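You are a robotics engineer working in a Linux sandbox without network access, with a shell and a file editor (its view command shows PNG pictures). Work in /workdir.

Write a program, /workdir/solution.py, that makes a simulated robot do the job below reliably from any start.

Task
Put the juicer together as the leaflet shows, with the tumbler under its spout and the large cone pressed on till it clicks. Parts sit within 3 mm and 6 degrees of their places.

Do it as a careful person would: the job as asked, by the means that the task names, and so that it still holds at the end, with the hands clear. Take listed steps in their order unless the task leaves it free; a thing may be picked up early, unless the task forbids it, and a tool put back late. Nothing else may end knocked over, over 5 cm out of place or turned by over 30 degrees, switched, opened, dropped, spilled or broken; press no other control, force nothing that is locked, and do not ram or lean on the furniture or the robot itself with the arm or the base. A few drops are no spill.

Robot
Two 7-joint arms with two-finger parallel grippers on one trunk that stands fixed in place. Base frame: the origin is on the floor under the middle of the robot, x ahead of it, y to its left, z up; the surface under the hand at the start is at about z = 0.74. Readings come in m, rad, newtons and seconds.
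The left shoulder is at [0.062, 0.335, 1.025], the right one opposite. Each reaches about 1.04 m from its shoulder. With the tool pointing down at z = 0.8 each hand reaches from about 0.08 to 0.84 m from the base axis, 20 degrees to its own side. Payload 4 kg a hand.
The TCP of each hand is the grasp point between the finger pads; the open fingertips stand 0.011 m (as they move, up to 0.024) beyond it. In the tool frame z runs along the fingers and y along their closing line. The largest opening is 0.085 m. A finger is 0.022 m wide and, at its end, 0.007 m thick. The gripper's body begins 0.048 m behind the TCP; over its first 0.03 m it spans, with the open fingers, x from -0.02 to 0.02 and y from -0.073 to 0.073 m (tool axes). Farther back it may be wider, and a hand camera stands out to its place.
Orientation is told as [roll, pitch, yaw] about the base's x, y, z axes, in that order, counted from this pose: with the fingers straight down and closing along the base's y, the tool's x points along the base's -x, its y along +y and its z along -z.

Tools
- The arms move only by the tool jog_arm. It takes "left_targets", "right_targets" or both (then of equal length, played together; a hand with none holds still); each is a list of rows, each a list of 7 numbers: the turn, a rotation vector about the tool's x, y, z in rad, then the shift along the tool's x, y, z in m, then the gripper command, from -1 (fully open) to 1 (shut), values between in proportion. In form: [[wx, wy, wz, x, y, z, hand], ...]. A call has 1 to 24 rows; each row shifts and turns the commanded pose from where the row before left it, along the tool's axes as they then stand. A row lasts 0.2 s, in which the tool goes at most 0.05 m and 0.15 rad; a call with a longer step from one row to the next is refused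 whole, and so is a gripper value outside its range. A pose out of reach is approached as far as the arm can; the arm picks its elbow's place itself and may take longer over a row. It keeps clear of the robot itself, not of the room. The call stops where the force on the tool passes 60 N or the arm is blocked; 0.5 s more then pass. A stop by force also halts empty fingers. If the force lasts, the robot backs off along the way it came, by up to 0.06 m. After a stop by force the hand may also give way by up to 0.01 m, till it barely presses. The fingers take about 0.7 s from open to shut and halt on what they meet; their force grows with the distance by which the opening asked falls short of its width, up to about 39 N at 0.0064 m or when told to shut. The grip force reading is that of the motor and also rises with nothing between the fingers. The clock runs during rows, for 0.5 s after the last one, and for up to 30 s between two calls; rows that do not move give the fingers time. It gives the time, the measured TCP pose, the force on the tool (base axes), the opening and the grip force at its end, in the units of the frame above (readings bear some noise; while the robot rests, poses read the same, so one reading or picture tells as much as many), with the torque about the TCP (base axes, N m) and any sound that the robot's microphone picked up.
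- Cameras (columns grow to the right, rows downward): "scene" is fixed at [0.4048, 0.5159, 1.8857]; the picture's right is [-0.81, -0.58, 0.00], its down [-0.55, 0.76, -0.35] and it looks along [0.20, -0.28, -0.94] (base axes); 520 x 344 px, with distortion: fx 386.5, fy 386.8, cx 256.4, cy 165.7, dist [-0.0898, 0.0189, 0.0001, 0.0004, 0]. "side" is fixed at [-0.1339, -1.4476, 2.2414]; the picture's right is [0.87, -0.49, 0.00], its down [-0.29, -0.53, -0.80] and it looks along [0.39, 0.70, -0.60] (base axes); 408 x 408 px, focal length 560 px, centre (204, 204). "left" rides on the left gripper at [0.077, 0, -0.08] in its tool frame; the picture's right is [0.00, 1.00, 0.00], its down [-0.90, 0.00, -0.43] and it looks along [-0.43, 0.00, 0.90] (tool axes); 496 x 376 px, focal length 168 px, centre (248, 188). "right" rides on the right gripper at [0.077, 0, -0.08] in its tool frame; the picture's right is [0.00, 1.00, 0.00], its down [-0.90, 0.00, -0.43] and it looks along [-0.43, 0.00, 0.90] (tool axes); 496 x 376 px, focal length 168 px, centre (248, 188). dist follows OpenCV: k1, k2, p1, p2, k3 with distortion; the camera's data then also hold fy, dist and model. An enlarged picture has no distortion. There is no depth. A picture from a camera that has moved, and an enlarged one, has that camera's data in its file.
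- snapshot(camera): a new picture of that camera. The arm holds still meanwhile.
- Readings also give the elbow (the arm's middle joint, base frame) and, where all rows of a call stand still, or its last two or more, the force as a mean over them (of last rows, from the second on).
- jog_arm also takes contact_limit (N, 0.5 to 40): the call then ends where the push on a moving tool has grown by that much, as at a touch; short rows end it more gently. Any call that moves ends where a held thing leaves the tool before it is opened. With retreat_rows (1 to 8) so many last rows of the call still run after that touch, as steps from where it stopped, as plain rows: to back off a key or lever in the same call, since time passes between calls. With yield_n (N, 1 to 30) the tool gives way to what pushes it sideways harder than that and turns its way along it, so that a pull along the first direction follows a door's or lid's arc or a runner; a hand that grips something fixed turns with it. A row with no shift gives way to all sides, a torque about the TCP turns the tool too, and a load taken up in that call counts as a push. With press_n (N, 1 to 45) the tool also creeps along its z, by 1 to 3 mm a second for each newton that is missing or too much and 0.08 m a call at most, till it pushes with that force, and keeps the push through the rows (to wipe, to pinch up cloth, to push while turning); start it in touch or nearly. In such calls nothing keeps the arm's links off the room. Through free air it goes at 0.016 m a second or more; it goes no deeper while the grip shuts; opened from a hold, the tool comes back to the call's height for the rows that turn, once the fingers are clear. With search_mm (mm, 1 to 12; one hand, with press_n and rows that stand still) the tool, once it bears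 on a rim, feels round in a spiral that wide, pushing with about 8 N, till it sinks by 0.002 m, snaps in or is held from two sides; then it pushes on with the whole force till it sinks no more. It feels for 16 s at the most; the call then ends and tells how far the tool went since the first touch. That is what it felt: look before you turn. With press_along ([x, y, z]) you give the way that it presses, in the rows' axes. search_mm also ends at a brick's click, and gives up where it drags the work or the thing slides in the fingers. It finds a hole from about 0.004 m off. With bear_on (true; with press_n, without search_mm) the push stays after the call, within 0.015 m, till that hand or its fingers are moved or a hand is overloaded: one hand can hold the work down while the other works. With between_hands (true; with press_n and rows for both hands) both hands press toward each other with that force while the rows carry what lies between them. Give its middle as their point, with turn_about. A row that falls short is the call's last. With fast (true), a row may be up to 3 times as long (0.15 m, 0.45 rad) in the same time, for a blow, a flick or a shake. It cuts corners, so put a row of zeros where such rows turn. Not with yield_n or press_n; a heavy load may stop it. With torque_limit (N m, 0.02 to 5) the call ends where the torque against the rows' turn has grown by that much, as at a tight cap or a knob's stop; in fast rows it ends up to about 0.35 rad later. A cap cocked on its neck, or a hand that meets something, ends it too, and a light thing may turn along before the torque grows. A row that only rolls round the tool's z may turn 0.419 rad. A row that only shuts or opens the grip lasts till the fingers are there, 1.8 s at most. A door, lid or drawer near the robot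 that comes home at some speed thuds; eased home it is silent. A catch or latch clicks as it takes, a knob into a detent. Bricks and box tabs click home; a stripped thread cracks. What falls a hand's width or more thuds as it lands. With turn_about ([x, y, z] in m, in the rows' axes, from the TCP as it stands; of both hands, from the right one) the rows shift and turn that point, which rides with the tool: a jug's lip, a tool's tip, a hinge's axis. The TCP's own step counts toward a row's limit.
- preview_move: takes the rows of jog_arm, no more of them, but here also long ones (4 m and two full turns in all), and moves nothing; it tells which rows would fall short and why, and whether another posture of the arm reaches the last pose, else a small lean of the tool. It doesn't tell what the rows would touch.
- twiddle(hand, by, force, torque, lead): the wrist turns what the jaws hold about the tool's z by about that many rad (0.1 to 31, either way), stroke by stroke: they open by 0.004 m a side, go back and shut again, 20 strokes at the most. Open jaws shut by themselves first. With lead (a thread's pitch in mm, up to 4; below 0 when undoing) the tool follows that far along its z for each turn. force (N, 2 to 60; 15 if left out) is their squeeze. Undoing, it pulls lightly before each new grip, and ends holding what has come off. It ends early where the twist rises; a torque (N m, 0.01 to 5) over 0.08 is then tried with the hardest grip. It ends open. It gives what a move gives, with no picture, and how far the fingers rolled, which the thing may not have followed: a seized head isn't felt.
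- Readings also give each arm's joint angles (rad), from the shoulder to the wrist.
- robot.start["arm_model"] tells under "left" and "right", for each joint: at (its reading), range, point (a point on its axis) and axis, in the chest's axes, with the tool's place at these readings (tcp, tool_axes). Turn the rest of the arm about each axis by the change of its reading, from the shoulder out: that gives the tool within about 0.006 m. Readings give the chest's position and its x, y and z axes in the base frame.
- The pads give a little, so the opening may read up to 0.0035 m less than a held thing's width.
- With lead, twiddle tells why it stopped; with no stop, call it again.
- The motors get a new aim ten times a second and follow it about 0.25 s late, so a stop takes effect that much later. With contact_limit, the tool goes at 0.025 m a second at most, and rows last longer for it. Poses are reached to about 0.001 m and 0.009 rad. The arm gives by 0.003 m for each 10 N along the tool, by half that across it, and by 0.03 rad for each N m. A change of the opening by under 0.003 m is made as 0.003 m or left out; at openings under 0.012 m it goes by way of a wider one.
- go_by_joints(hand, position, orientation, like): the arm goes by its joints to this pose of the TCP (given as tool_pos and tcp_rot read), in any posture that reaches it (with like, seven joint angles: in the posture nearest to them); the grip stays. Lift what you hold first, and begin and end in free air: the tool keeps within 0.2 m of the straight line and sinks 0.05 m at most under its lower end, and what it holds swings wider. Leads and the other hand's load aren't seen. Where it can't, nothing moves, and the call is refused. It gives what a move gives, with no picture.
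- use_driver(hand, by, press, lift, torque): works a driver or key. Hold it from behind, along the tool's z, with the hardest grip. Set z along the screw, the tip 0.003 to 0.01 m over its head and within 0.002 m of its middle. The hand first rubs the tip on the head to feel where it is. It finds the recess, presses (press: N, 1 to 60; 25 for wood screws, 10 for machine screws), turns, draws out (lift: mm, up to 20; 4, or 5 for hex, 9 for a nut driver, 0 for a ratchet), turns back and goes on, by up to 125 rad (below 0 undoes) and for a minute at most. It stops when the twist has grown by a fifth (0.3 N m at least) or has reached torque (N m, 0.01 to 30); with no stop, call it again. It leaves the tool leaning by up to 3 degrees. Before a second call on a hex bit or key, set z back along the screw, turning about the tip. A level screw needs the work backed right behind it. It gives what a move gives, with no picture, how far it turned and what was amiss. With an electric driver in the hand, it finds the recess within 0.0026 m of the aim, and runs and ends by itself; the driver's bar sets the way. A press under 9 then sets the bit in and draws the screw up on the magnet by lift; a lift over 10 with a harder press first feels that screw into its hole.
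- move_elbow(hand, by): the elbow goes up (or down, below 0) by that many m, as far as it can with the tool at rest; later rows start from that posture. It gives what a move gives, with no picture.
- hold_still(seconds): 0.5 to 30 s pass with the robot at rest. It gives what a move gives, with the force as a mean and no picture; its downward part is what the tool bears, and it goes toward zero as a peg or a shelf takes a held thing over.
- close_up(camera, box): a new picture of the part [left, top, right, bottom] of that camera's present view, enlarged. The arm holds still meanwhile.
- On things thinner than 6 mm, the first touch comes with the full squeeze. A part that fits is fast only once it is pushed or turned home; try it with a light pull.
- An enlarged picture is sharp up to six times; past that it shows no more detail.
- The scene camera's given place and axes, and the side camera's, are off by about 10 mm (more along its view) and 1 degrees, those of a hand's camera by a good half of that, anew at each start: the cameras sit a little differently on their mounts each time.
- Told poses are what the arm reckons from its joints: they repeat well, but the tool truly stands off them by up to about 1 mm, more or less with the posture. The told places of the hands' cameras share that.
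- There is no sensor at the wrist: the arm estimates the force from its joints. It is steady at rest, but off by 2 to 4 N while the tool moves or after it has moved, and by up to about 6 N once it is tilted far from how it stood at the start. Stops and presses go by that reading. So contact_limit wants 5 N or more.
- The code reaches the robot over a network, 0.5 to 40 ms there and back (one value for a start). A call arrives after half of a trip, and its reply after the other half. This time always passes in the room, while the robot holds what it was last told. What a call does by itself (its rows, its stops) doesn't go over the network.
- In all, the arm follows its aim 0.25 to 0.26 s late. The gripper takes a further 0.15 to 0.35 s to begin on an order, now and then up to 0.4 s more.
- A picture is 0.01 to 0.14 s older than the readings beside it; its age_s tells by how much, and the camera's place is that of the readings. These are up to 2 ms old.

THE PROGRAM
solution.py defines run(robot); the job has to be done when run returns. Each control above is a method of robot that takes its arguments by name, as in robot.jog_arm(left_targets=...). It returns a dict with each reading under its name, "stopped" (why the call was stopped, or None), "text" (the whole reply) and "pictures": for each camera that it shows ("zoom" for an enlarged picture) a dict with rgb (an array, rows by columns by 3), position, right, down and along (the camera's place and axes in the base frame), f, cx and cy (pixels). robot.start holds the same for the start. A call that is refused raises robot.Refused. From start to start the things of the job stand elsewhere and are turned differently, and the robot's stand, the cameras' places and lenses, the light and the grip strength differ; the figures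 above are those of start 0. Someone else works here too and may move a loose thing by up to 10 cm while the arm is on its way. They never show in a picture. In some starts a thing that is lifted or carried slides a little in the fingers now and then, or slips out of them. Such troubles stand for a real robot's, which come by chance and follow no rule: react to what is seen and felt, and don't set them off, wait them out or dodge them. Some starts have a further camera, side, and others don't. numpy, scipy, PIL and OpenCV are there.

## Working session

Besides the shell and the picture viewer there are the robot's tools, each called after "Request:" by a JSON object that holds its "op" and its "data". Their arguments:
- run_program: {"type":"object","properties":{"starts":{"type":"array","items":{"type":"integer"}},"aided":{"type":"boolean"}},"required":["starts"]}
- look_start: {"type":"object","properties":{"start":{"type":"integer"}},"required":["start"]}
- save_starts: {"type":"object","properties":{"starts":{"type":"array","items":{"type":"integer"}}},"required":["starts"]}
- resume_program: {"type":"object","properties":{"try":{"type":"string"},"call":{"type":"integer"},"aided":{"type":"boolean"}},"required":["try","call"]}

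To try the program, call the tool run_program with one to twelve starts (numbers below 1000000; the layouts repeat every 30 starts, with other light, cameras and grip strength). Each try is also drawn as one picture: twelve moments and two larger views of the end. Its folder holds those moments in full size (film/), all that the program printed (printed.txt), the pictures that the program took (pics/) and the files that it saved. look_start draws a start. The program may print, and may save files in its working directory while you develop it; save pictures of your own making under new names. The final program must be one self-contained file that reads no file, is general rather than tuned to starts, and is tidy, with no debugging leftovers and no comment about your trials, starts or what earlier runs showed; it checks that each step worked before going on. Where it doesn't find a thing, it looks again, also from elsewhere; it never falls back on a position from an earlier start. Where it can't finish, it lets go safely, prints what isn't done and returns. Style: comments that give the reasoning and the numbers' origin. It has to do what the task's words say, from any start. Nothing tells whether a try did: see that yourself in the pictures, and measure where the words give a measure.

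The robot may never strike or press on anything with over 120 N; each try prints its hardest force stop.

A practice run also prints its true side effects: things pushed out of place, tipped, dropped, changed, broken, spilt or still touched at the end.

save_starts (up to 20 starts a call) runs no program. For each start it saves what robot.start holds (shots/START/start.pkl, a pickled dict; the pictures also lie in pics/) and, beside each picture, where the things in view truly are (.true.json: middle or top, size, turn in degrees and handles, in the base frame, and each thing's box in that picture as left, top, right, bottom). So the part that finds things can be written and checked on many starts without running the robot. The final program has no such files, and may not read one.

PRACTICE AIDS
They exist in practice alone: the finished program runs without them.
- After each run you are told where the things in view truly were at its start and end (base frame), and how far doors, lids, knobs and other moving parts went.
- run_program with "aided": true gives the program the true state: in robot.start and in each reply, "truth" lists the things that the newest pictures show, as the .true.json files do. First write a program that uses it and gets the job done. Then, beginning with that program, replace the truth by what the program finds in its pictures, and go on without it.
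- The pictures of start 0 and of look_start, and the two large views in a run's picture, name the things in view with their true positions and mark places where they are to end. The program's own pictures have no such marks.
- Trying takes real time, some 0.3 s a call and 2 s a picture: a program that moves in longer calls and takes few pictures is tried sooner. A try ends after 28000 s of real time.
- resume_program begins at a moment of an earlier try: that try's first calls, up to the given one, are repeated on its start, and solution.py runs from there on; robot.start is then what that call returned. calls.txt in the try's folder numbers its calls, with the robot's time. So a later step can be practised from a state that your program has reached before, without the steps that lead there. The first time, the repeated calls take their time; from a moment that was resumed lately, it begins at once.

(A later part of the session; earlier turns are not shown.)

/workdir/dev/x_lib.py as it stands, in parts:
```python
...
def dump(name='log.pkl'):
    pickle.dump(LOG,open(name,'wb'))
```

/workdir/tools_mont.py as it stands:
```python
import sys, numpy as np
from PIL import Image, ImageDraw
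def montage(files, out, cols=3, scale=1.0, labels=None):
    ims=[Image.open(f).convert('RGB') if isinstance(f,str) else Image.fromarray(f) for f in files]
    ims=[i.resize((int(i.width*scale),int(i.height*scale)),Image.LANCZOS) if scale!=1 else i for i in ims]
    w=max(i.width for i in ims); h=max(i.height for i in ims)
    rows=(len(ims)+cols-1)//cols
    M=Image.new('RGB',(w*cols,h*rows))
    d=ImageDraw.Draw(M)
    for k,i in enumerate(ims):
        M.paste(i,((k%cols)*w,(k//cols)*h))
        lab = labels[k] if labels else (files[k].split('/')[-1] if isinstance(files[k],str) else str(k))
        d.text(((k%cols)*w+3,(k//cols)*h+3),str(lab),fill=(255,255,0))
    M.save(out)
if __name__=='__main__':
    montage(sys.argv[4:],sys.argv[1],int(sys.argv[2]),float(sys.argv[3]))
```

View /workdir/v/a.png

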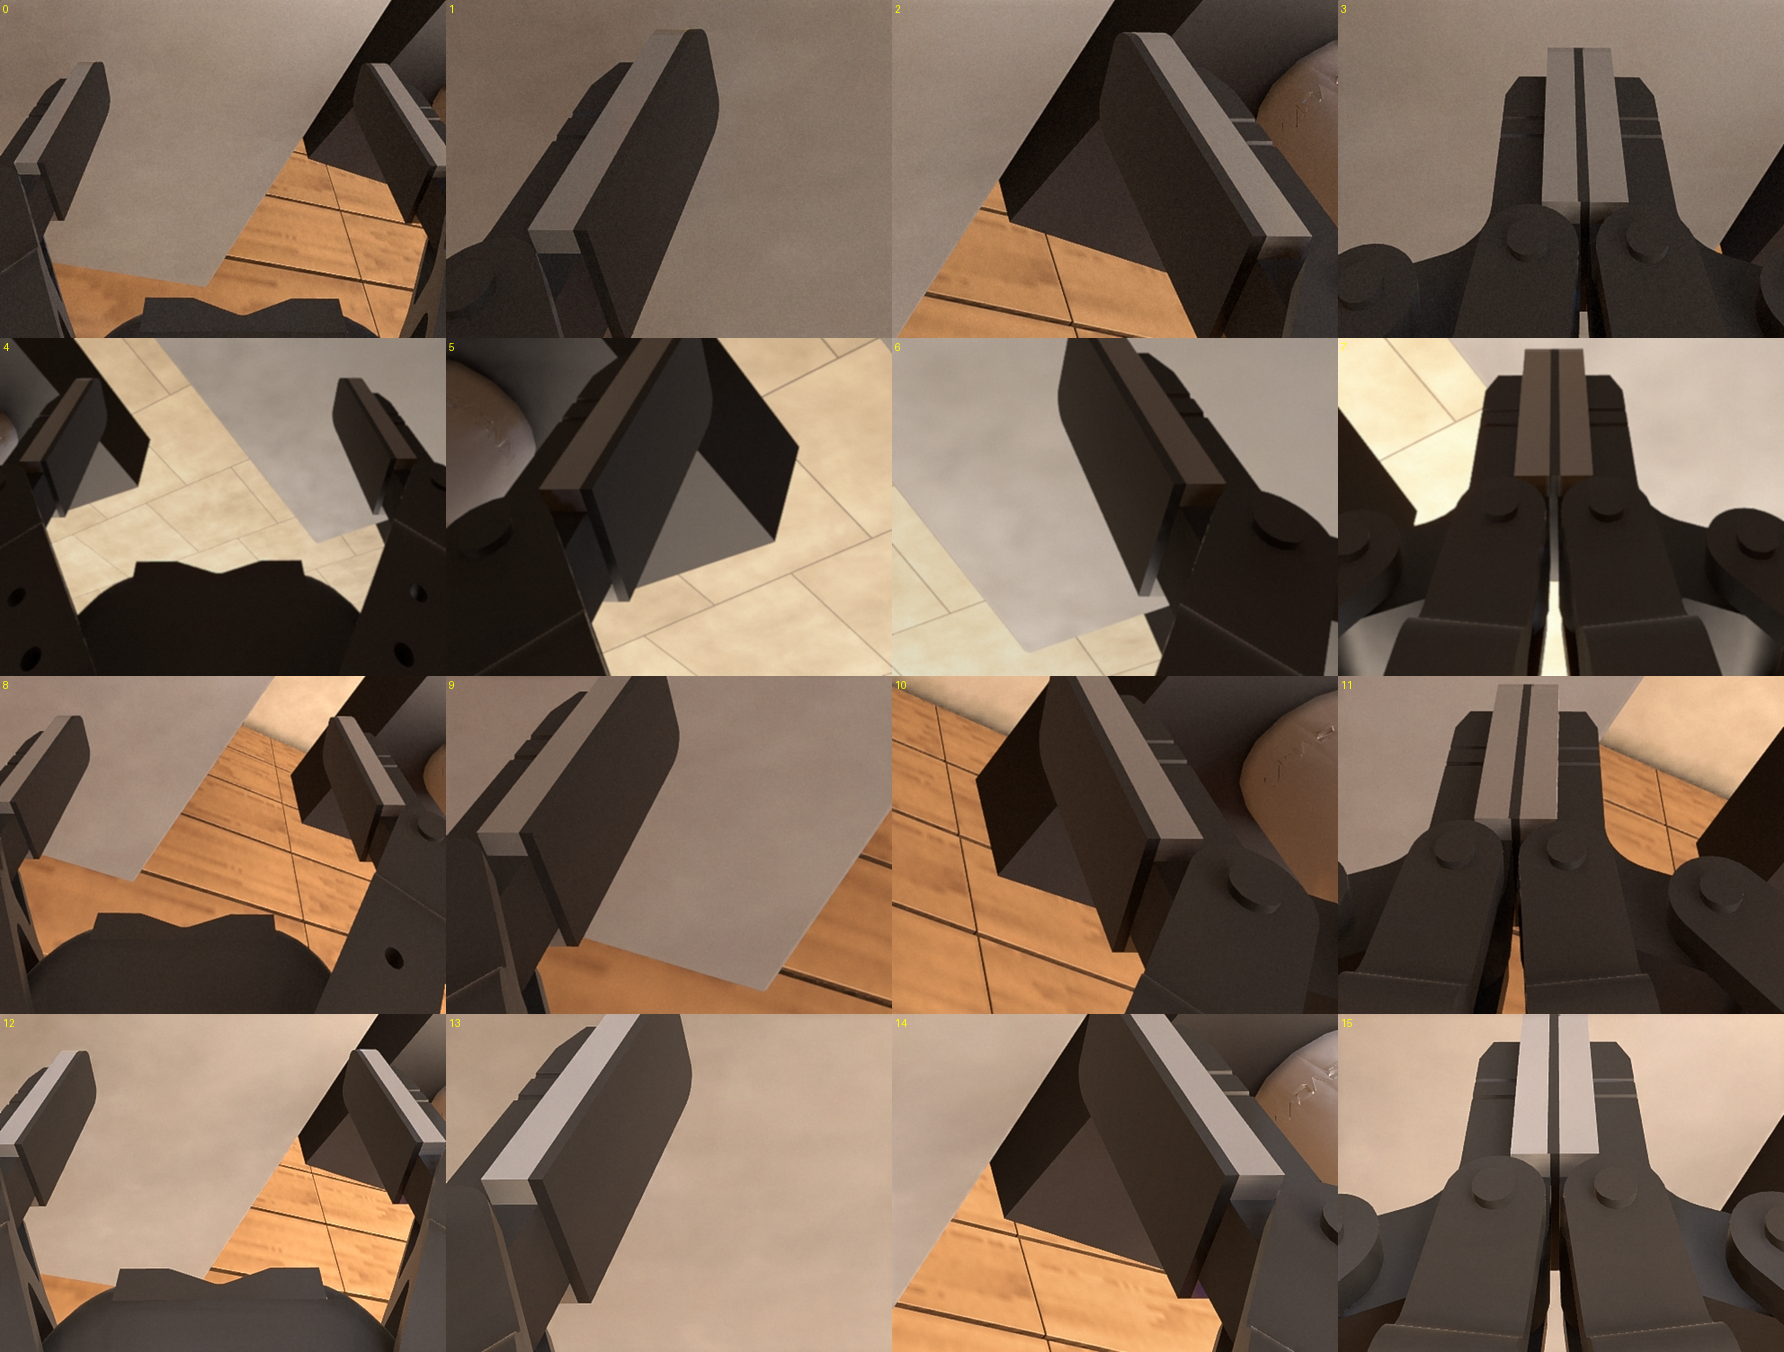

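```bash
cd /workdir; cat > dev/vis0.py <<'EOF'
import numpy as np, cv2, pickle
from scipy.spatial.transform import Rotation as Rot
np.set_printoptions(precision=4,suppress=True,linewidth=170)
def rotv(v): return cv2.Rodrigues(np.asarray(v,float))[0]
def Rz(a): return np.array([[np.cos(a),-np.sin(a),0],[np.sin(a),np.cos(a),0],[0,0,1.]])
class View:
    def __init__(s,pic,fix=np.zeros(6)):
        s.rgb=pic['rgb']; s.f=pic['f']; s.cx=pic['cx']; s.cy=pic['cy']
        U,_,Vt=np.linalg.svd(np.column_stack([pic['right'],pic['down'],pic['along']]))
        s.C0=U@Vt; s.c0=np.array(pic['position'],float); s.setfix(fix)
        s.img=cv2.GaussianBlur(np.sqrt(s.rgb.astype(np.float32)+4)*16,(0,0),0.8)
    def setfix(s,fix):
        s.c=s.c0+s.C0@fix[:3]; s.C=s.C0@rotv(fix[3:])
    def proj(s,P):
        d=(np.asarray(P)-s.c)@s.C
        return d[...,:2]/d[...,2:]*s.f+[s.cx+OFF,s.cy+OFF]
    def ray(s,uv):
        uv=np.asarray(uv,float); d=np.concatenate([(uv-[s.cx+OFF,s.cy+OFF])/s.f,np.ones(uv.shape[:-1]+(1,))],-1)
        return d@s.C.T
    def onz(s,uv,z):
        d=s.ray(uv); return s.c+d*((z-s.c[2])/d[...,2:])
OFF=-0.5
def seg(a,b,n):
    a=np.array(a,float);b=np.array(b,float);t=(np.arange(n)+.5)/n
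    return a+t[:,None]*(b-a),np.tile((b-a)/np.linalg.norm(b-a),(n,1))
def circ(r,z,n=60,a0=0,a1=2*np.pi):
    a=a0+(a1-a0)*(np.arange(n)+.5)/n
    return np.c_[r*np.cos(a),r*np.sin(a),np.full(n,z)],np.c_[-np.sin(a),np.cos(a),0*a]
def cat(l): return np.concatenate([x[0] for x in l]),np.concatenate([x[1] for x in l])
def profiles(v,uv,n,w):
    s=np.arange(-w-1,w+1.01,.5); t=np.c_[-n[:,1],n[:,0]]
    acc=0
    for k in (-2,0,2):
        q=(uv+k*t)[:,None,:]+s[None,:,None]*n[:,None,:]
        acc=acc+cv2.remap(v.img,q[...,0].astype(np.float32),q[...,1].astype(np.float32),cv2.INTER_CUBIC,borderMode=cv2.BORDER_REPLICATE)
    g=(acc[:,2:]-acc[:,:-2])/3
    return s[1:-1],g
def match(v,P,T,w,pol=None):
    uv=v.proj(P); t=v.proj(P+1e-4*T)-uv; t/=np.linalg.norm(t,axis=1,keepdims=True)+1e-12; n=np.c_[t[:,1],-t[:,0]]
    s,g=profiles(v,uv,n,w)
    m=np.sqrt((g**2).mean(-1))
    if pol is not None:
        m=np.where(pol[:,None]==0,m,np.maximum(0,pol[:,None]*g.mean(-1)))
    pk=np.zeros_like(m,bool); pk[:,1:-1]=(m[:,1:-1]>=m[:,:-2])&(m[:,1:-1]>m[:,2:])
    sc=pk*m/(m+6)*np.exp(-.5*(s/(0.6*w))**2)
    j=np.clip(sc.argmax(1),1,len(s)-2); i=np.arange(len(j))
    a,b,c=m[i,j-1],m[i,j],m[i,j+1]
    d=s[j]+.5*np.clip(.5*(a-c)/np.minimum(a-2*b+c,-1e-6),-1,1)
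    H,W=v.rgb.shape[:2]
    wt=(b/(b+4))**2*(b>1.2)*(sc.max(1)>0)*(uv[:,0]>3)&1 if False else (b/(b+4))**2*(b>1.2)*(sc.max(1)>0)*((uv[:,0]>3)&(uv[:,0]<W-4)&(uv[:,1]>3)&(uv[:,1]<H-4))
    return uv+d[:,None]*n,n,wt
def fit(model,x,views,ranges,prior=None,steps=None,verbose=False):
    """model(x,view)->(P,T[,pol]); may call view.setfix"""
    x=np.array(x,float); x0=x.copy()
    for w in ranges:
        M=[]
        for v in views:
            o=model(x,v); M.append(match(v,o[0],o[1],w,o[2] if len(o)>2 else None))
        def res(x): return np.concatenate([((v.proj(model(x,v)[0])-m[0])*m[1]).sum(1) for v,m in zip(views,M)])
        wt=np.concatenate([m[2] for m in M])
        for it in range(3):
            r=res(x); J=np.stack([(res(x+1e-5*e)-r)/1e-5 for e in np.eye(len(x))],1)
            W=wt/(1+(r/max(.3*w,.7))**2)
            H=J.T@(J*W[:,None]); b=J.T@(W*r)
            if prior is not None: H=H+np.diag(1/prior**2); b=b+(x-x0)/prior**2
            x=x-np.linalg.solve(H+1e-9*np.eye(len(x)),b)
        r=res(x)
        if verbose: print(w,x,'rms',np.sqrt((W*r*r).sum()/W.sum()),'inl',((abs(r)<1.2)&(wt>0)).mean())
    return x,r,wt,np.linalg.inv(H+1e-9*np.eye(len(x)))
def draw(v,P,k=2,col=(0,255,0)):
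    im=cv2.resize(v.rgb,None,fx=k,fy=k,interpolation=cv2.INTER_CUBIC)
    for u in v.proj(P):
        if np.all(np.abs(u)<5000): cv2.circle(im,(int(round((u[0]+.5)*k-.5)),int(round((u[1]+.5)*k-.5))),1,col,-1)
    return im
EOF
cat > dev/c1.py <<'EOF'
import sys; sys.path[:0]=['dev','.']
from vis0 import *
from tools_mont import montage
def block(pitch,gw,gl):
    l=[]
    for k in range(-3,4):
        y=k*pitch
        l+=[seg([-gl*.9,y-gw,0],[gl*.9,y-gw,0],8),seg([gl*.9,y+gw,0],[-gl*.9,y+gw,0],8),seg([gl,y-gw*.3,0],[gl,y+gw*.3,0],2),seg([-gl,y+gw*.3,0],[-gl,y-gw*.3,0],2)]
    return cat(l)
out={};ims=[]
for s in (3,1,5):
  L=pickle.load(open(f'runs/006_start{s}/log.pkl','rb'))
  for a in ('left','right'):
    E=[e for e in L if e['arm']==a and e['tag']=='block']
    t=[t for t in E[0]['truth'] if t['name']=='drip block'][0]
    V=[View(e['pic']) for e in E]
    # per view 2D start
    pts=[]
    for v in V:
        g=cv2.GaussianBlur(v.rgb.mean(2).astype(np.float32),(0,0),1.5)
        bh=cv2.morphologyEx(g,cv2.MORPH_BLACKHAT,np.ones((17,17)))
        m=(bh>0.5*bh.max()).astype(np.uint8)
        n,lab,st,ce=cv2.connectedComponentsWithStats(cv2.morphologyEx(m,cv2.MORPH_CLOSE,np.ones((31,31))))
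        k=1+np.argmax(st[1:,4]); ys,xs=np.nonzero(lab==k)
        c=v.onz(np.c_[xs,ys],.756).mean(0)
        best=None
        P,T=block(.0066,.0012,.022)
        for dx in np.arange(-3,3.1,1):
          for dy in np.arange(-3,3.1,1):
            for da in (-1,0,1):
              Pc=np.array([[x,k*.0066,0] for k in range(-3,4) for x in np.linspace(-.0215,.0215,12)])
              uv=v.proj(Pc@Rz(np.radians(t['yaw']+da)).T+c+[dx*1e-3,dy*1e-3,0])
              sc=cv2.remap(bh,uv[None,:,0].astype(np.float32),uv[None,:,1].astype(np.float32),1).sum()
              if best is None or sc>best[0]: best=(sc,c[0]+dx*1e-3,c[1]+dy*1e-3,np.radians(t['yaw']+da))
        def m1(x,v):
            P,T=block(x[3],x[4],x[5]); R=Rz(x[2]); return P@R.T+[x[0],x[1],.756],T@R.T
        x,r,wt,_=fit(m1,[*best[1:],.0066,.0012,.022],[v],[5,4,3,2])
        cs=np.array([[sx*x[5],sy*3*x[3],0] for sx in(-1,1) for sy in (-1,1)])@Rz(x[2]).T+[x[0],x[1],.756]
        pts.append(v.proj(cs))
    from scipy.optimize import least_squares
    def rr(x):
        o=[]
        for v,p in zip(V,pts):
            v.setfix(x[:6]); cs=np.array([[sx*.022,sy*3*.0066,0] for sx in(-1,1) for sy in (-1,1)])@Rz(x[9]).T+x[6:9]
            o.append((v.proj(cs)-p).ravel())
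        return np.concatenate(o)
    x=least_squares(rr,[0]*6+[*t['centre'][:2],.756,np.radians(t['yaw'])],loss='soft_l1').x
    def m2(x,v):
        v.setfix(x[:6]); P,T=block(*x[10:13]); R=Rz(x[9]); return P@R.T+x[6:9],T@R.T
    x,r,wt,cov=fit(m2,[*x,.0066,.0012,.022],V,[5,4,3,3,2])
    print(s,a,x*1000,'rms',np.sqrt((wt*r*r).sum()/wt.sum()),t['centre'],np.degrees(x[9]),t['yaw'])
    print('    per view',[round(float(np.sqrt(np.mean(q**2))),2) for q in r.reshape(len(V),-1)])
    out[s,a]=x[:6]
    ims+=[draw(v,m2(x,v)[0],1) for v in V[:2]]
pickle.dump(out,open('dev/fix.pkl','wb'))
montage(ims,'v/a.png',4,0.9)
EOF
python dev/c1.py
```

```text
3 left [  1.482   -7.7258  -4.1989 -30.1621 -14.9707 -28.4551 413.1585 211.5051 764.7114 -61.8967   6.8171   1.2306  23.4149] rms 0.5487060898540104 [0.412, 0.211, 0.748] -3.5464224487406906 -5.0
    per view [0.65, 0.69, 0.67, 0.47, 0.53, 0.67, 0.57]Traceback (most recent call last):
  File "/workdir/dev/c1.py", line 37, in <module>
    x,r,wt,_=fit(m1,[*best[1:],.0066,.0012,.022],[v],[5,4,3,2])
             ~~~^^^^^^^^^^^^^^^^^^^^^^^^^^^^^^^^^^^^^^^^^^^^^^^
  File "/workdir/dev/vis0.py", line 66, in fit
    x=x-np.linalg.solve(H+1e-9*np.eye(len(x)),b)
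        ~~~~~~~~~~~~~~~^^^^^^^^^^^^^^^^^^^^^^^^^
    r = gufunc(a, b, signature=signature)
    raise LinAlgError("Singular matrix")
numpy.linalg.LinAlgError: Singular matrix
```

```bash
cd /workdir; python - <<'EOF'
import sys; sys.path[:0]=['dev','.']
from vis0 import *
from tools_mont import montage
L=pickle.load(open(f'runs/006_start3/log.pkl','rb'))
ims=[]
for e in L:
    if e['tag']!='block': continue
    v=View(e['pic']); t=[t for t in e['truth'] if t['name']=='drip block']
    print(v.f,v.cx,v.cy,e['pic']['age_s'], e['R'].T@(v.c-e['p']), Rot.from_matrix(e['R'].T@v.C).as_rotvec())
    P=np.array([[x,y,0] for x in (-.027,0,.027) for y in (-.027,0,.027)])@Rz(np.radians(-5)).T+[.412,.211,.756]
    ims.append(draw(v,P,1))
montage(ims,'v/a.png',4,0.9)
EOF
```

```text
833.6 250.5 188.0 0.049 [ 0.0773  0.0001 -0.0808] [-0.3477 -0.351   1.5432]
833.6 374.2 188.0 0.044 [ 0.0776  0.     -0.0805] [-0.3478 -0.349   1.543 ]
844.1 120.2 185.5 0.04 [ 0.0773 -0.0003 -0.0805] [-0.3479 -0.3481  1.5436]
844.1 506.0 190.5 0.046 [ 0.0776  0.0001 -0.0808] [-0.3473 -0.3475  1.5449]
833.6 0.6 188.0 0.041 [ 0.0774 -0.0002 -0.0808] [-0.345  -0.3499  1.5436]
844.1 420.8 195.5 0.036 [ 0.0777  0.0001 -0.0806] [-0.3489 -0.3514  1.5423]
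833.6 250.5 188.0 0.032 [ 0.0776  0.0001 -0.0808] [-0.3504 -0.3505  1.5428]
844.1 250.5 190.5 0.04 [ 0.0772  0.0018 -0.0797] [-0.3512 -0.3473  1.544 ]
844.1 375.8 190.5 0.045 [ 0.0774  0.0018 -0.0798] [-0.3484 -0.3475  1.5441]
844.1 125.3 190.5 0.041 [ 0.0769  0.002  -0.0799] [-0.3466 -0.3476  1.5437]
833.6 497.8 192.9 0.043 [ 0.0771  0.0021 -0.0797] [-0.3474 -0.3469  1.5438]
835.7 5.0 190.5 0.042 [ 0.077   0.0019 -0.0796] [-0.3506 -0.3477  1.5429]
844.1 420.8 190.5 0.037 [ 0.0771  0.0017 -0.0797] [-0.3505 -0.3495  1.5445]
844.1 245.5 190.5 0.049 [ 0.077   0.0018 -0.0796] [-0.3496 -0.3496  1.5425]
```

View /workdir/v/a.png

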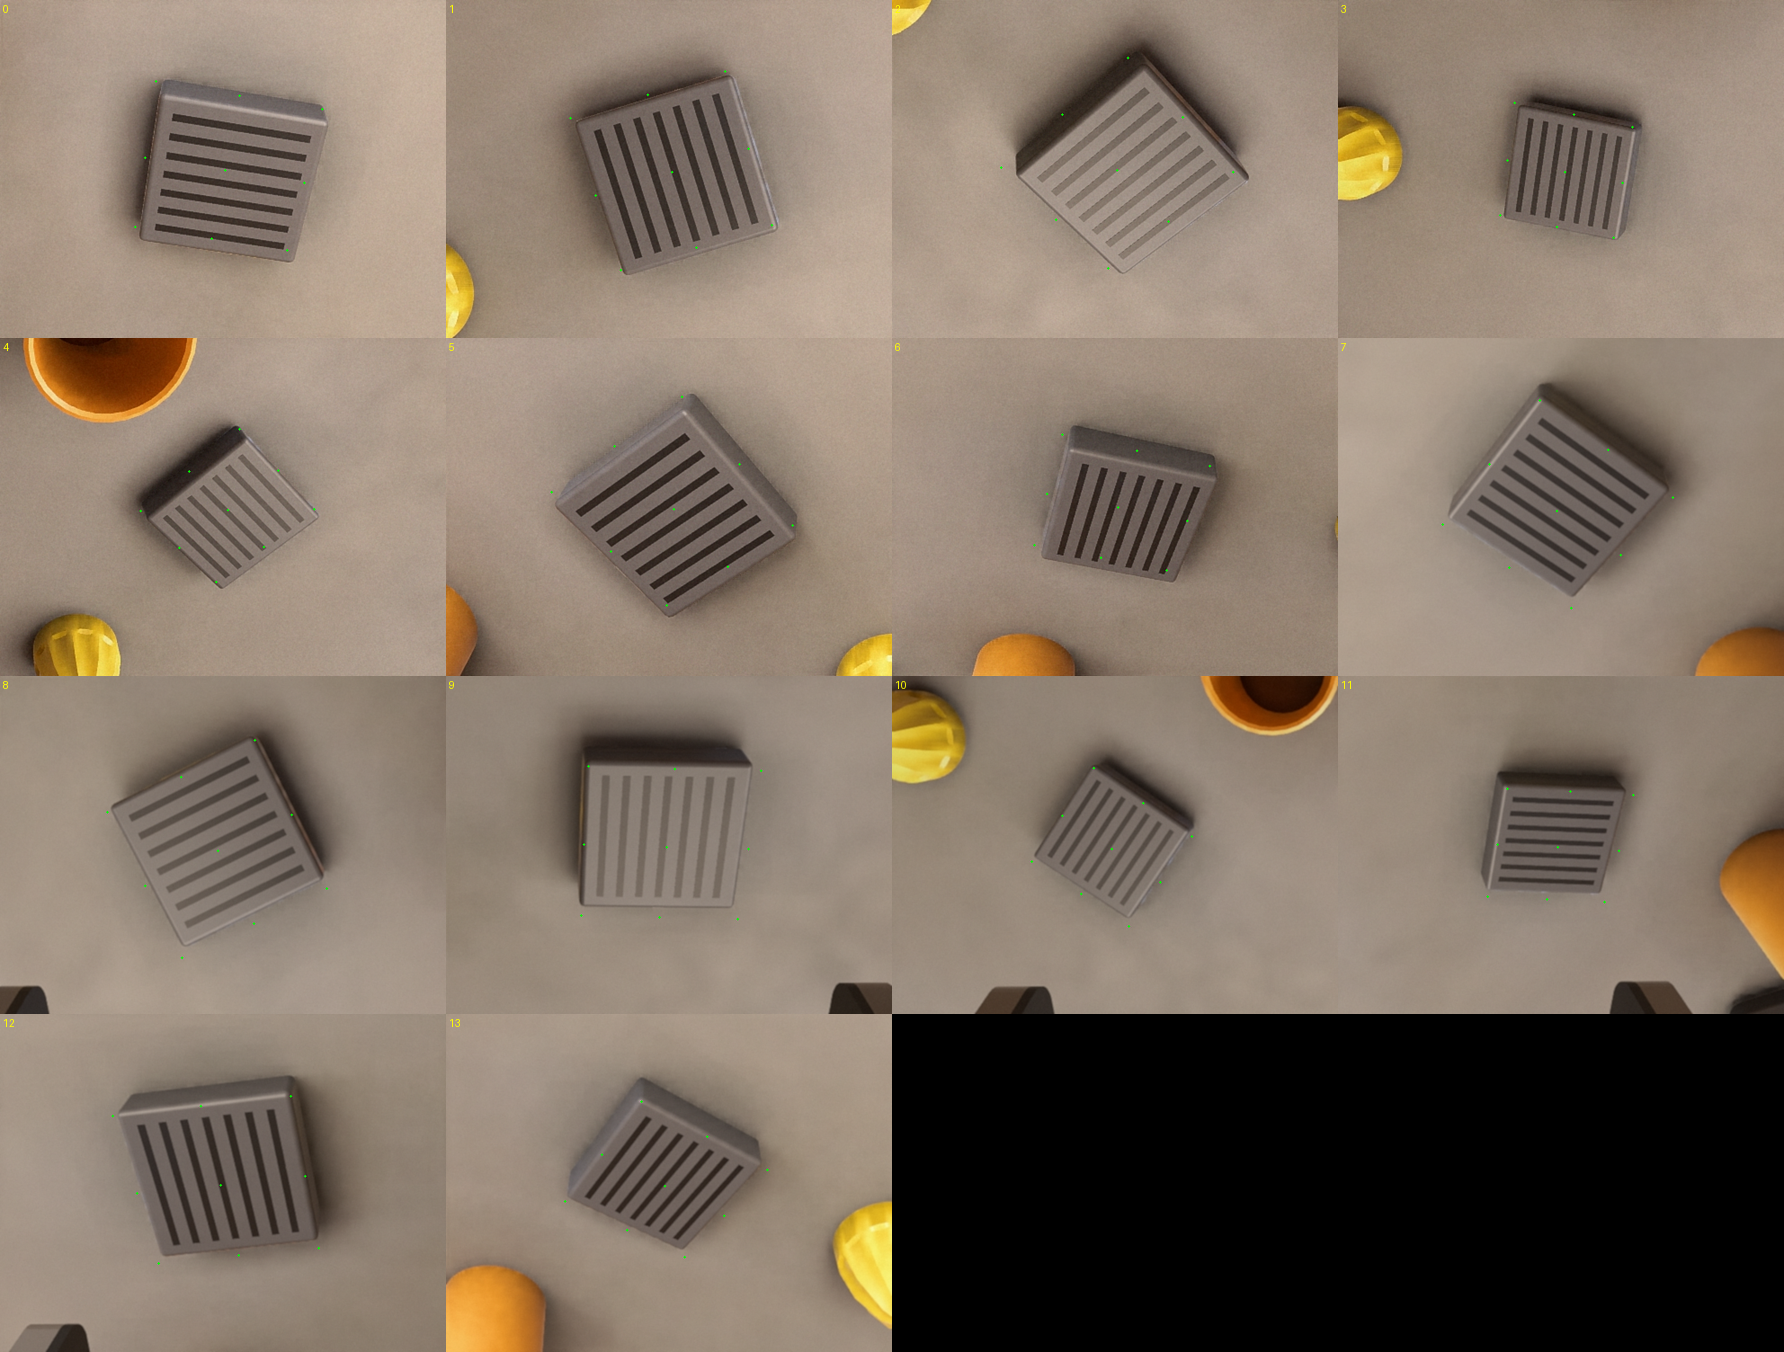

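```bash
cd /workdir; cat > dev/c1.py <<'EOF'
import sys; sys.path[:0]=['dev','.']
from vis0 import *
from tools_mont import montage
from scipy.optimize import least_squares
def block(pitch,gw,gl):
    l=[]
    for k in range(-3,4):
        y=k*pitch
        l+=[seg([-gl*.9,y-gw,0],[gl*.9,y-gw,0],8),seg([gl*.9,y+gw,0],[-gl*.9,y+gw,0],8),seg([gl,y-gw*.3,0],[gl,y+gw*.3,0],3),seg([-gl,y+gw*.3,0],[-gl,y-gw*.3,0],3)]
    return cat(l)
def norm2(v,P,T):
    uv=v.proj(P); t=v.proj(P+1e-4*T)-uv; t/=np.linalg.norm(t,axis=1,keepdims=True); return uv,np.c_[t[:,1],-t[:,0]]
out={};ims=[]
for s in (3,1,5):
  L=pickle.load(open(f'runs/006_start{s}/log.pkl','rb'))
  for a in ('left','right'):
    E=[e for e in L if e['arm']==a and e['tag']=='block']
    t=[t for t in E[0]['truth'] if t['name']=='drip block'][0]
    V=[View(e['pic']) for e in E]
    pts=[]
    for v in V:
        g=cv2.GaussianBlur(v.img.mean(2),(0,0),1.2); gx=cv2.Sobel(g,5,1,0)/8; gy=cv2.Sobel(g,5,0,1)/8
        P,T=block(.0066,.0012,.0225); R=Rz(np.radians(t['yaw']))
        best=None
        for dx in np.arange(-12,12.1,.5):
          for dy in np.arange(-12,12.1,.5):
              c=np.array([*t['centre'][:2],.756])+[dx*1e-3,dy*1e-3,0]
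              uv,n=norm2(v,P@R.T+c,T@R.T); u=uv.astype(np.float32)[None]
              d=cv2.remap(gx,u,None,1)[0]*n[:,0]+cv2.remap(gy,u,None,1)[0]*n[:,1]
              sc=(-d/(abs(d)+3)).sum()
              if best is None or sc>best[0]: best=(sc,c[0],c[1],np.radians(t['yaw']))
        def m1(x,v):
            P,T=block(x[3],x[4],x[5]); R=Rz(x[2]); return P@R.T+[x[0],x[1],.756],T@R.T,-np.ones(len(P))
        x,r,wt,_=fit(m1,[*best[1:],.0066,.0012,.0225],[v],[7,5,4,3,2],prior=np.array([1,1,1,.01,.01,.01]))
        cs=np.array([[sx*x[5],sy*3*x[3],0] for sx in(-1,1) for sy in (-1,1)])@Rz(x[2]).T+[x[0],x[1],.756]
        pts.append(v.proj(cs)); 
        if s==3: ims.append(draw(v,m1(x,v)[0],1)); print(x*1000)
    def rr(x):
        o=[]
        for v,p in zip(V,pts):
            v.setfix(x[:6]); cs=np.array([[sx*x[10],sy*3*x[11],0] for sx in(-1,1) for sy in (-1,1)])@Rz(x[9]).T+x[6:9]
            o.append((v.proj(cs)-p).ravel())
        return np.concatenate(o)
    q=least_squares(rr,[0]*6+[*t['centre'][:2],.756,np.radians(t['yaw']),.0225,.0066],loss='soft_l1',x_scale=1e-3); x=q.x
    print(s,a,x*1000,t['centre'],np.degrees(x[9]),t['yaw'])
    print('    per view',[round(float(np.sqrt(np.mean(q**2))),2) for q in q.fun.reshape(len(V),-1)])
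    out[s,a]=x[:6]
pickle.dump(out,open('dev/fix.pkl','wb'))
montage(ims,'v/a.png',4,0.9)
EOF
python dev/c1.py
```

```text
[409.7096 216.0571 -86.619    6.9374   1.2696  22.8554]
[409.934  210.2349 -87.9236   6.8975   1.2351  22.7529]
[413.3621 205.0847 -87.0782   6.9287   1.3659  22.8836]
[410.811  209.4618 -87.5159   6.826    1.2328  22.5302]
[407.1468 219.1038 -86.0096   6.8591   1.249   22.7253]
[415.2606 215.1706 -86.6377   6.9536   1.2448  22.9535]
[418.7635 215.0657 -86.2012   6.9593   1.224   23.0592]
3 left [ -8.3884   0.345    3.6446  27.6585  19.6651 -34.4345 415.634  211.7383 749.8154 -49.6218  22.6862   6.8736] [0.412, 0.211, 0.748] -2.8431185688451035 -5.0
    per view [5.11, 0.84, 0.64, 1.01, 1.05, 2.6, 2.18]
[410.8951 213.0879 -78.459    6.6007   1.1458  21.6744]
[412.9921 213.3219 -76.3466   6.6158   1.1585  21.8351]
[414.8638 212.1959 -78.605    6.5532   1.214   21.7452]
[413.968  212.6288 -79.0952   6.6423   1.1477  21.9149]
[408.4972 213.8331 -77.573    6.5897   1.1144  23.2375]
[410.5015 211.6326 -80.5045   6.6161   1.1204  21.7551]
[410.7391 209.5182 -78.5819   6.5712   1.0824  21.7731]
3 right [ -0.9629   2.2729  -3.4392  -0.4119   6.3099   3.0215 412.3967 211.2523 756.8713 -80.3257  22.0851   6.6827] [0.412, 0.211, 0.748] -4.602323075521084 -5.0
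    per view [0.9, 0.75, 0.37, 0.4, 3.89, 0.41, 0.24]
1 left [   6.7237    1.9557    2.5263  -11.8075   -7.0228   -5.2948  445.9958   45.4704  755.9971 -185.0286   22.0418    6.6771] [0.446, 0.046, 0.748] -10.601356180386787 -11.0
    per view [0.34, 0.21, 0.3, 0.22, 0.42, 0.56, 0.37]
1 right [  23.2662    8.2924    6.3638   36.7898  -65.6912    2.9376  446.9171   49.9101  757.3572 -183.1345   22.2377    6.8477] [0.446, 0.046, 0.748] -10.492833010504643 -11.0
    per view [21.69, 8.09, 4.22, 2.0, 2.68, 20.5, 13.46]
5 left [   1.8739    4.6358    7.9983   -8.8775    0.8174    5.2837  462.3032  199.0495  756.0603 -253.7884   22.1444    6.702 ] [0.463, 0.199, 0.748] -14.54100505682602 -14.0
    per view [1.18, 0.36, 0.76, 0.3, 0.24, 0.2, 1.0]
5 right [  -6.0601   -0.0039    3.8461    6.6188    4.7773   -2.5991  463.7037  199.3982  753.19   -241.571    21.9174    6.6286] [0.463, 0.199, 0.748] -13.841001078721176 -14.0
    per view [0.31, 2.15, 0.51, 0.3, 0.79, 0.87, 1.05]
```

View /workdir/v/a.png

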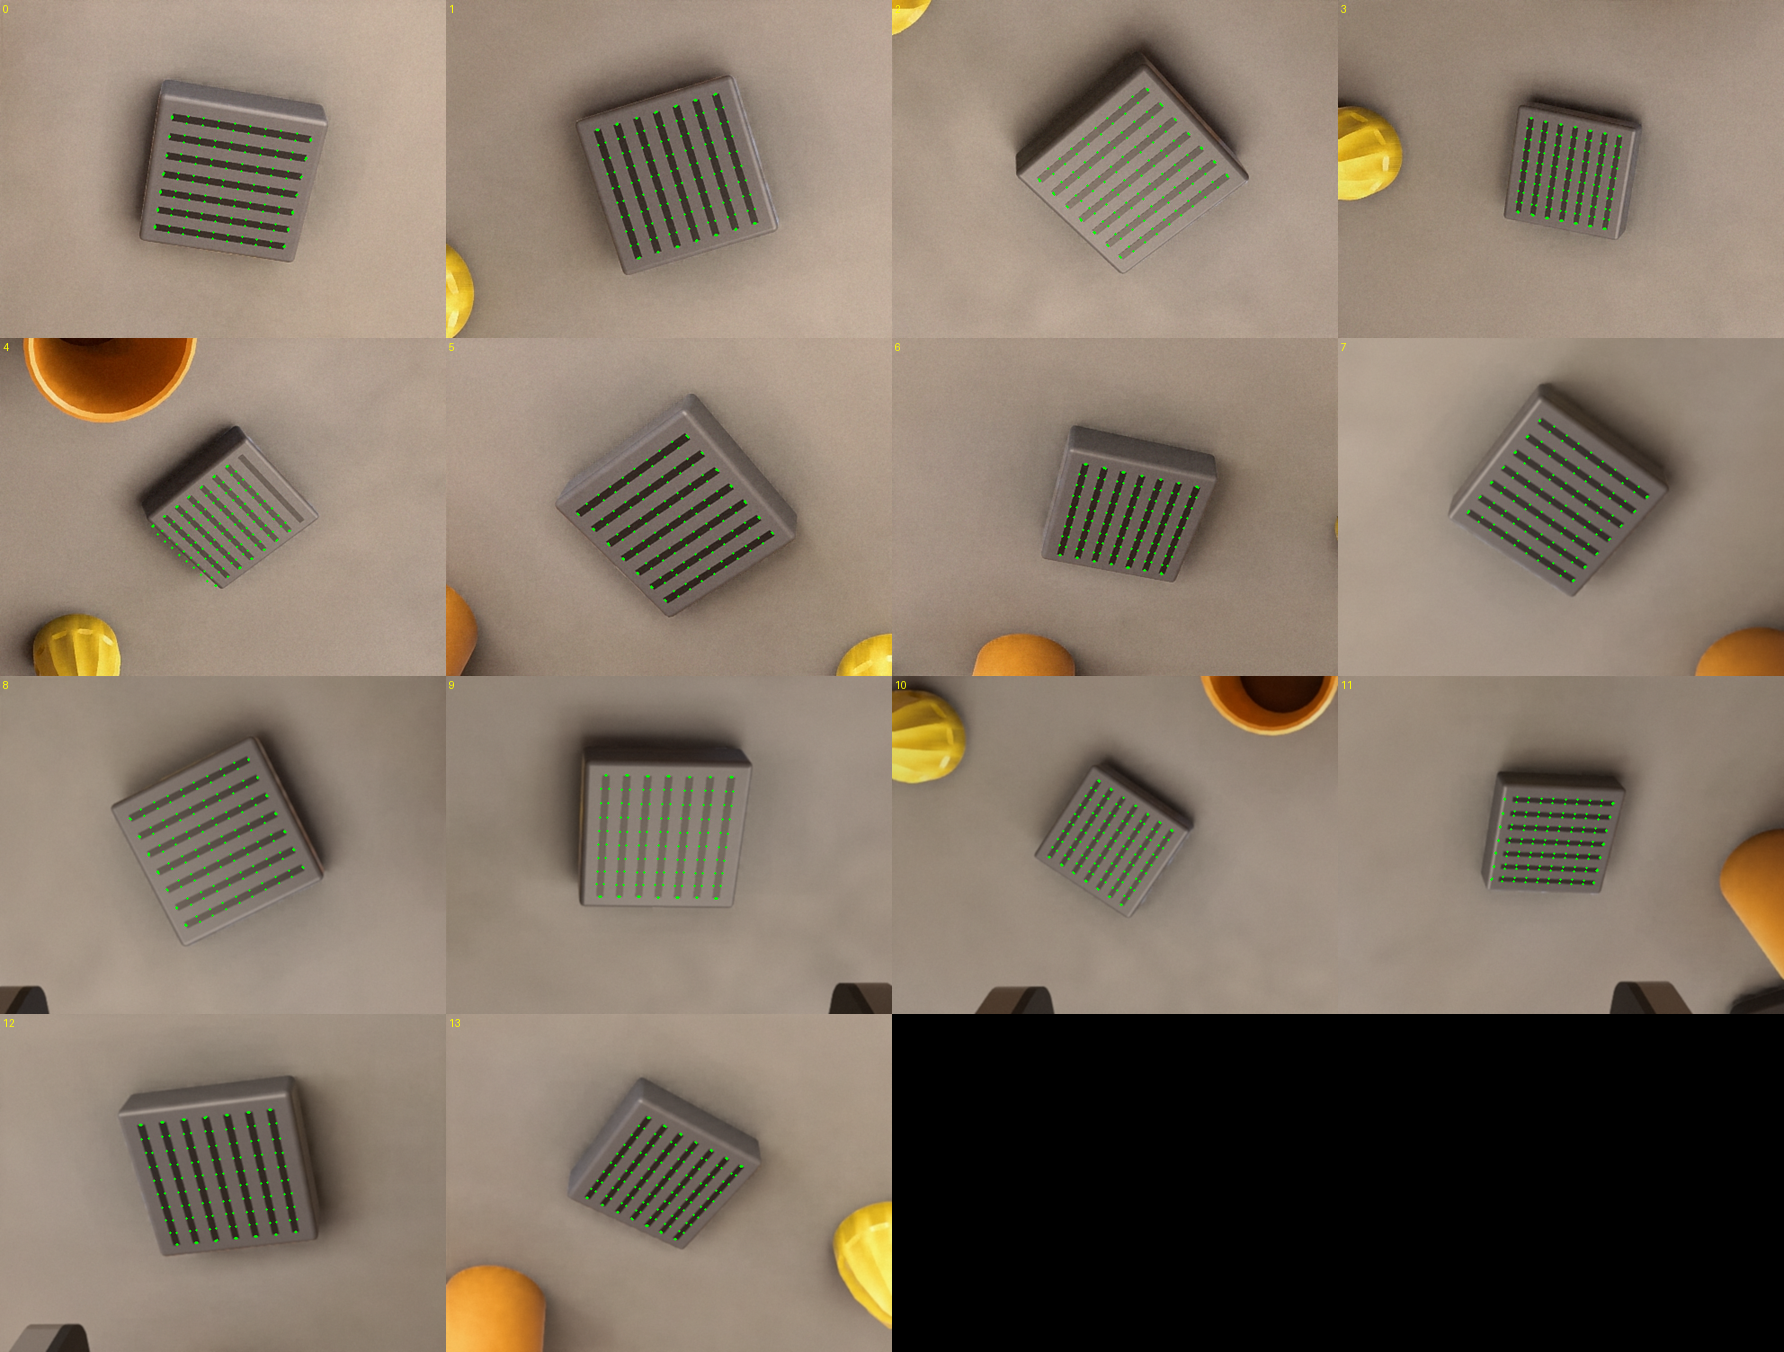

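```bash
cd /workdir; python - <<'EOF'
s=open('dev/c1.py').read()
old=s[s.index("        P,T=block(.0066,.0012,.0225); R"):s.index("        def m1")]
new='''        best=None
        for scl in (.96,.98,1,1.02,1.04):
          P,T=block(.00667*scl,.0012,.022*scl); R=Rz(np.radians(t['yaw']))
          c=np.array([*t['centre'][:2],.756]); uv,n=norm2(v,P@R.T+c,T@R.T)
          D=np.array([[dx,dy,0] for dx in np.arange(-15,15.1,.5) for dy in np.arange(-15,15.1,.5)])*1e-3
          u=v.proj((P@R.T+c)[None]+D[:,None]).astype(np.float32)
          d=cv2.remap(gx,u,None,1)*n[:,0]+cv2.remap(gy,u,None,1)*n[:,1]
          sc=(-d/(abs(d)+3)).sum(1); k=sc.argmax()
          if best is None or sc[k]>best[0]: best=(sc[k],*(c+D[k])[:2],np.radians(t['yaw']),scl)
'''
s=s.replace(old,new).replace("[*best[1:],.0066,.0012,.0225],[v],[7,5,4,3,2]","[*best[1:4],.00667*best[4],.0012,.022*best[4]],[v],[4,4,3,2]").replace("; print(x*1000)","")
s=s.replace("sx*x[10],sy*3*x[11],0","sx*.02205,sy*.02,0").replace("np.radians(t['yaw']),.0225,.0066],loss='soft_l1'","np.radians(t['yaw'])],loss='cauchy'")
open('dev/c1.py','w').write(s)
EOF
python dev/c1.py
```

```text
3 left [ -3.7916  -2.2726   4.8275   4.1906   2.6698  -6.8209 413.8458 211.2112 756.781  -79.795 ] [0.412, 0.211, 0.748] -4.571915979187909 -5.0
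    per view [2.41, 0.63, 0.61, 0.82, 0.75, 0.75, 0.65]
3 right [ -0.7072   2.2893  -2.8054   0.185    5.3013   2.292  412.467  211.2817 756.5776 -79.9087] [0.412, 0.211, 0.748] -4.578433795693074 -5.0
    per view [0.77, 0.74, 0.26, 0.32, 0.52, 0.38, 0.18]
1 left [   6.7318    1.9215    2.5144  -11.9609   -7.0649   -5.1082  446.0017   45.4725  756.0361 -185.1017] [0.446, 0.046, 0.748] -10.605547046937076 -11.0
    per view [0.3, 0.23, 0.29, 0.22, 0.39, 0.65, 0.35]
1 right [   0.8316   -0.5829   12.126     0.1831    0.9205   20.1135  445.6526   45.0154  756.4063 -189.2862] [0.446, 0.046, 0.748] -10.845298394589312 -11.0
    per view [0.26, 0.19, 0.31, 0.22, 0.36, 0.38, 0.39]
5 left [   1.6868    4.8079    8.0205   -8.8614    1.4373    5.9428  462.21    199.0373  756.4258 -254.3983] [0.463, 0.199, 0.748] -14.575950353748727 -14.0
    per view [1.52, 0.42, 0.67, 0.2, 0.39, 0.24, 0.97]
5 right [  -5.8139   -0.3528    3.4501    4.9807    3.8831   -1.3568  463.6298  199.4376  753.4862 -243.2333] [0.463, 0.199, 0.748] -13.936240307153854 -14.0
    per view [0.38, 2.4, 0.43, 0.45, 0.56, 1.13, 1.18]
```

```bash
cd /workdir; ls dev runs; python - <<'EOF'
import sys; sys.path[:0]=['dev','.']
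from vis0 import *
from tools_mont import montage
fix=pickle.load(open('dev/fix.pkl','rb'))
ims=[]
for s,a in ((1,'left'),(1,'right')):
    L=pickle.load(open(f'runs/006_start{s}/log.pkl','rb'))
    e=[e for e in L if e['arm']==a and e['tag']=='fingers'][0]
    v=View(e['pic'],fix[s,a])
    print(v.f,v.cx,v.cy,e['R'].T@(v.c-e['p']),e['gap'])
    g=e['gap']/2
    l=[]
    for sg in (1,-1):
        for x in (.011,-.011): l.append(seg([x,sg*g,-.026],[x,sg*g,.011],20))
        for z in (.011,-.026): l.append(seg([-.011,sg*g,z],[.011,sg*g,z],10))
    P=cat(l)[0]@e['R'].T+e['p']
    im=draw(v,P,3)
    im=(255*(im/255.)**.6).astype(np.uint8)
    for x in range(0,496,20): cv2.putText(im,str(x),(x*3,12),0,.4,(255,255,0)); cv2.line(im,(x*3+1,14),(x*3+1,22),(255,255,0))
    for y in range(0,376,20): cv2.putText(im,str(y),(0,y*3),0,.4,(255,255,0)); cv2.line(im,(25,y*3+1),(33,y*3+1),(255,255,0))
    cv2.imwrite(f'v/f_{a}.png',im[...,::-1])
EOF
```

```text
dev:
c1.py
fix.pkl
vis0.py
x1.py
x2.py
x3.py
x4.py
x_lib.py

runs:
002_start0
003_start0
004_start3
005_start3
006_start1
006_start3
006_start5
354.1 248.0 -19.1 [ 0.0748  0.0071 -0.0791] 0.0853
354.1 248.0 -19.1 [ 0.0722  0.0029 -0.0684] 0.0853
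```

View /workdir/v/f_right.png

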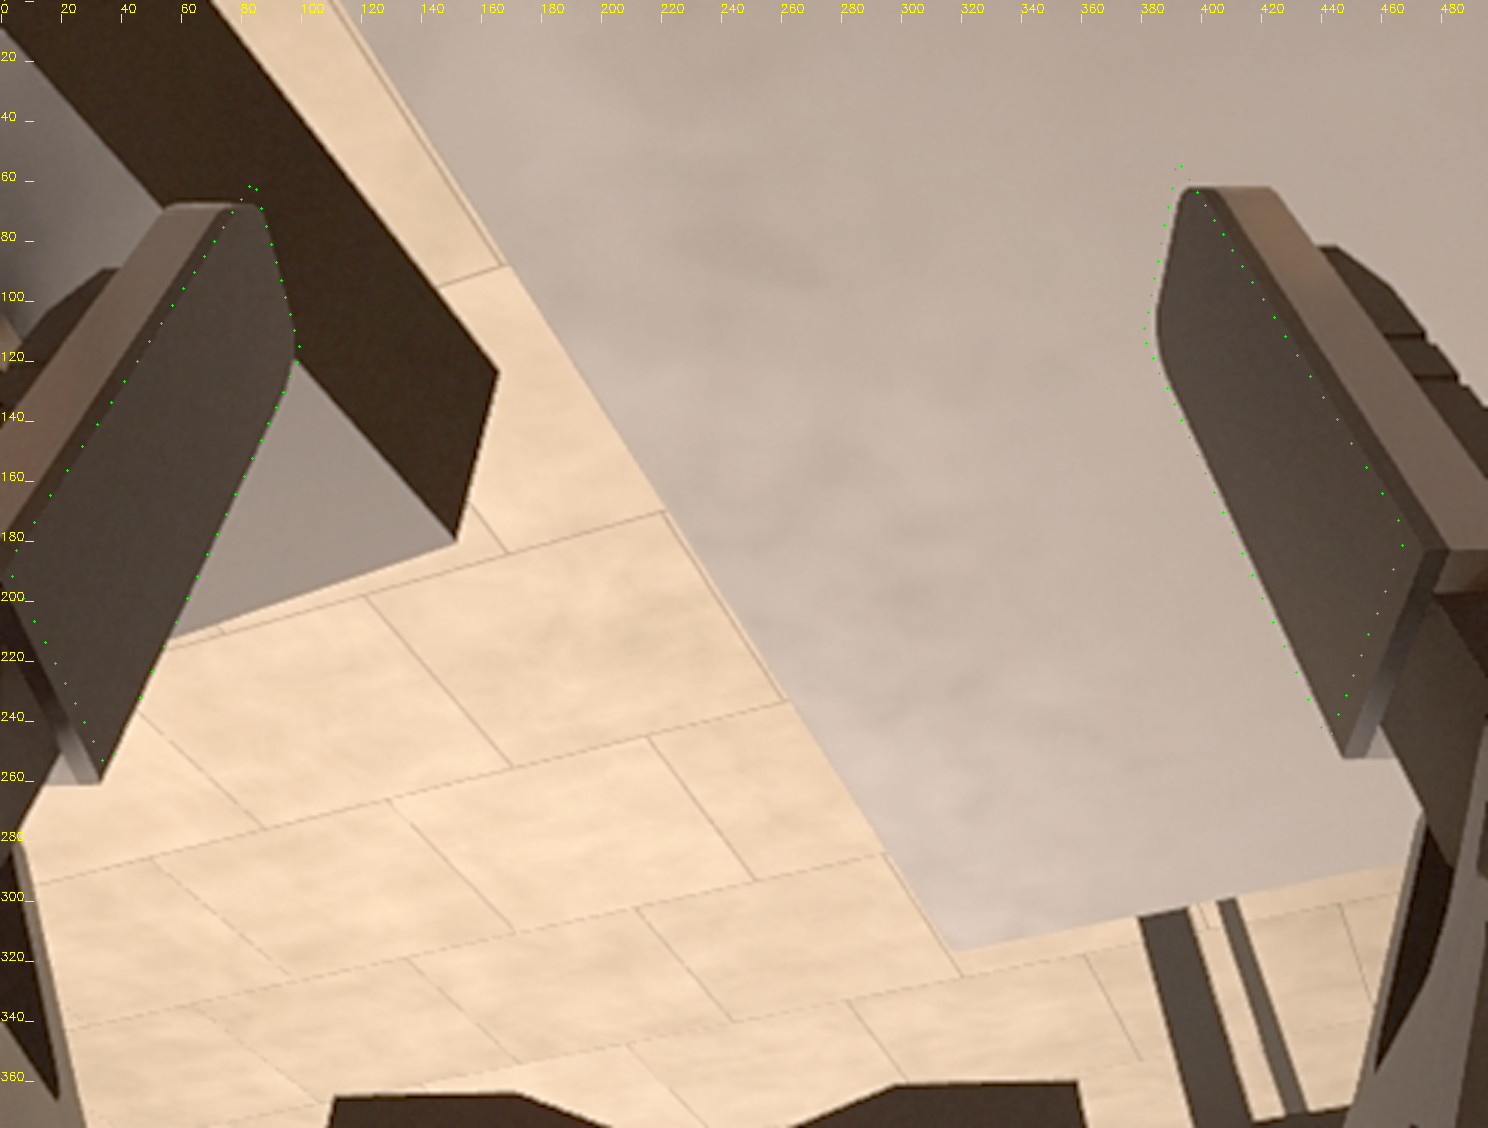

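```bash
cd /workdir; cat > dev/c2.py <<'EOF'
import sys; sys.path[:0]=['dev','.']
from vis0 import *
from tools_mont import montage
fix=pickle.load(open('dev/fix.pkl','rb'))
def fingers(q):
    a,g,z0,z1,t1,t2,px,pz,pw,cr,lean=q
    l=[];pol=[]
    def add(A,B,n,p,sg):
        A=np.array(A,float);B=np.array(B,float)
        if p is not None:
            A[1]+=lean*(A[2]);B[1]+=lean*(B[2])
        A[1]*=sg;B[1]*=sg
        l.append(seg(A,B,n)); pol.extend([(p or 0)*sg]*n)
    for sg in (1,-1):
        add([-a,g,z0+.002],[-a,g,z1-.006],16,0,sg)
        add([-a+.005,g,z1],[a-.005,g,z1],10,0,sg)
        add([a,g+t1,z0+.002],[a,g+t1,z1-.005],16,0,sg)
        add([a,g+t2,z0+.002],[a,g+t2,z1-.012],10,0,sg)
        add([a-cr,g+.001,z1-cr],[a-cr,g+t2-.0008,z1-cr],5,0,sg)
        add([a,g+t1+.0008,z0],[a,g+t2-.0008,z0],4,0,sg)
        add([-a,g+.0005,z0],[-a,g+.0025,z0],3,0,sg)
        add([px,.0105,pz],[px,pw-.001,pz],8,None,sg)
    return cat(l)
q0=np.array([.011,.04265,-.0268,.011,.0013,.0065,-.0175,-.048,.018,.0011,0])
D=[]
for (s,a),f in fix.items():
    L=pickle.load(open(f'runs/006_start{s}/log.pkl','rb'))
    for e in L:
        if e['arm']==a and e['tag'] in('fingers','f0','f1'):
            v=View(e['pic'],f); v.e=e; v.key=list(fix).index((s,a)); D.append(v)
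# palm edge by triangulation of clicked corner across cameras
for v in D:
    if v.e['tag']!='fingers': continue
    g=cv2.GaussianBlur(v.img.mean(2),(0,0),1)
    dark=(g<np.percentile(g[-6:,230:270],50)+25).astype(np.uint8)
    col=dark[:,200:300].T[:,::-1]
    n,lab=cv2.connectedComponents(cv2.morphologyEx(dark,cv2.MORPH_OPEN,np.ones((3,3))))
    print(v.key, v.e['R'].T@(v.c-v.e['p']))
ims=[draw(v,fingers(q0)[0]@v.e['R'].T+v.e['p'],2) for v in D if v.e['tag']=='fingers']
ims=[(255*(im/255.)**.6).astype(np.uint8) for im in ims]
montage(ims,'v/a.png',2,0.9)
EOF
python dev/c2.py
```

```text
0 [ 0.0775 -0.0038 -0.0751]
1 [ 0.0759  0.0011 -0.083 ]
2 [ 0.0748  0.0071 -0.0791]
3 [ 0.0722  0.0029 -0.0684]
4 [ 0.0698  0.0016 -0.0755]
5 [ 0.076  -0.0038 -0.0764]
```

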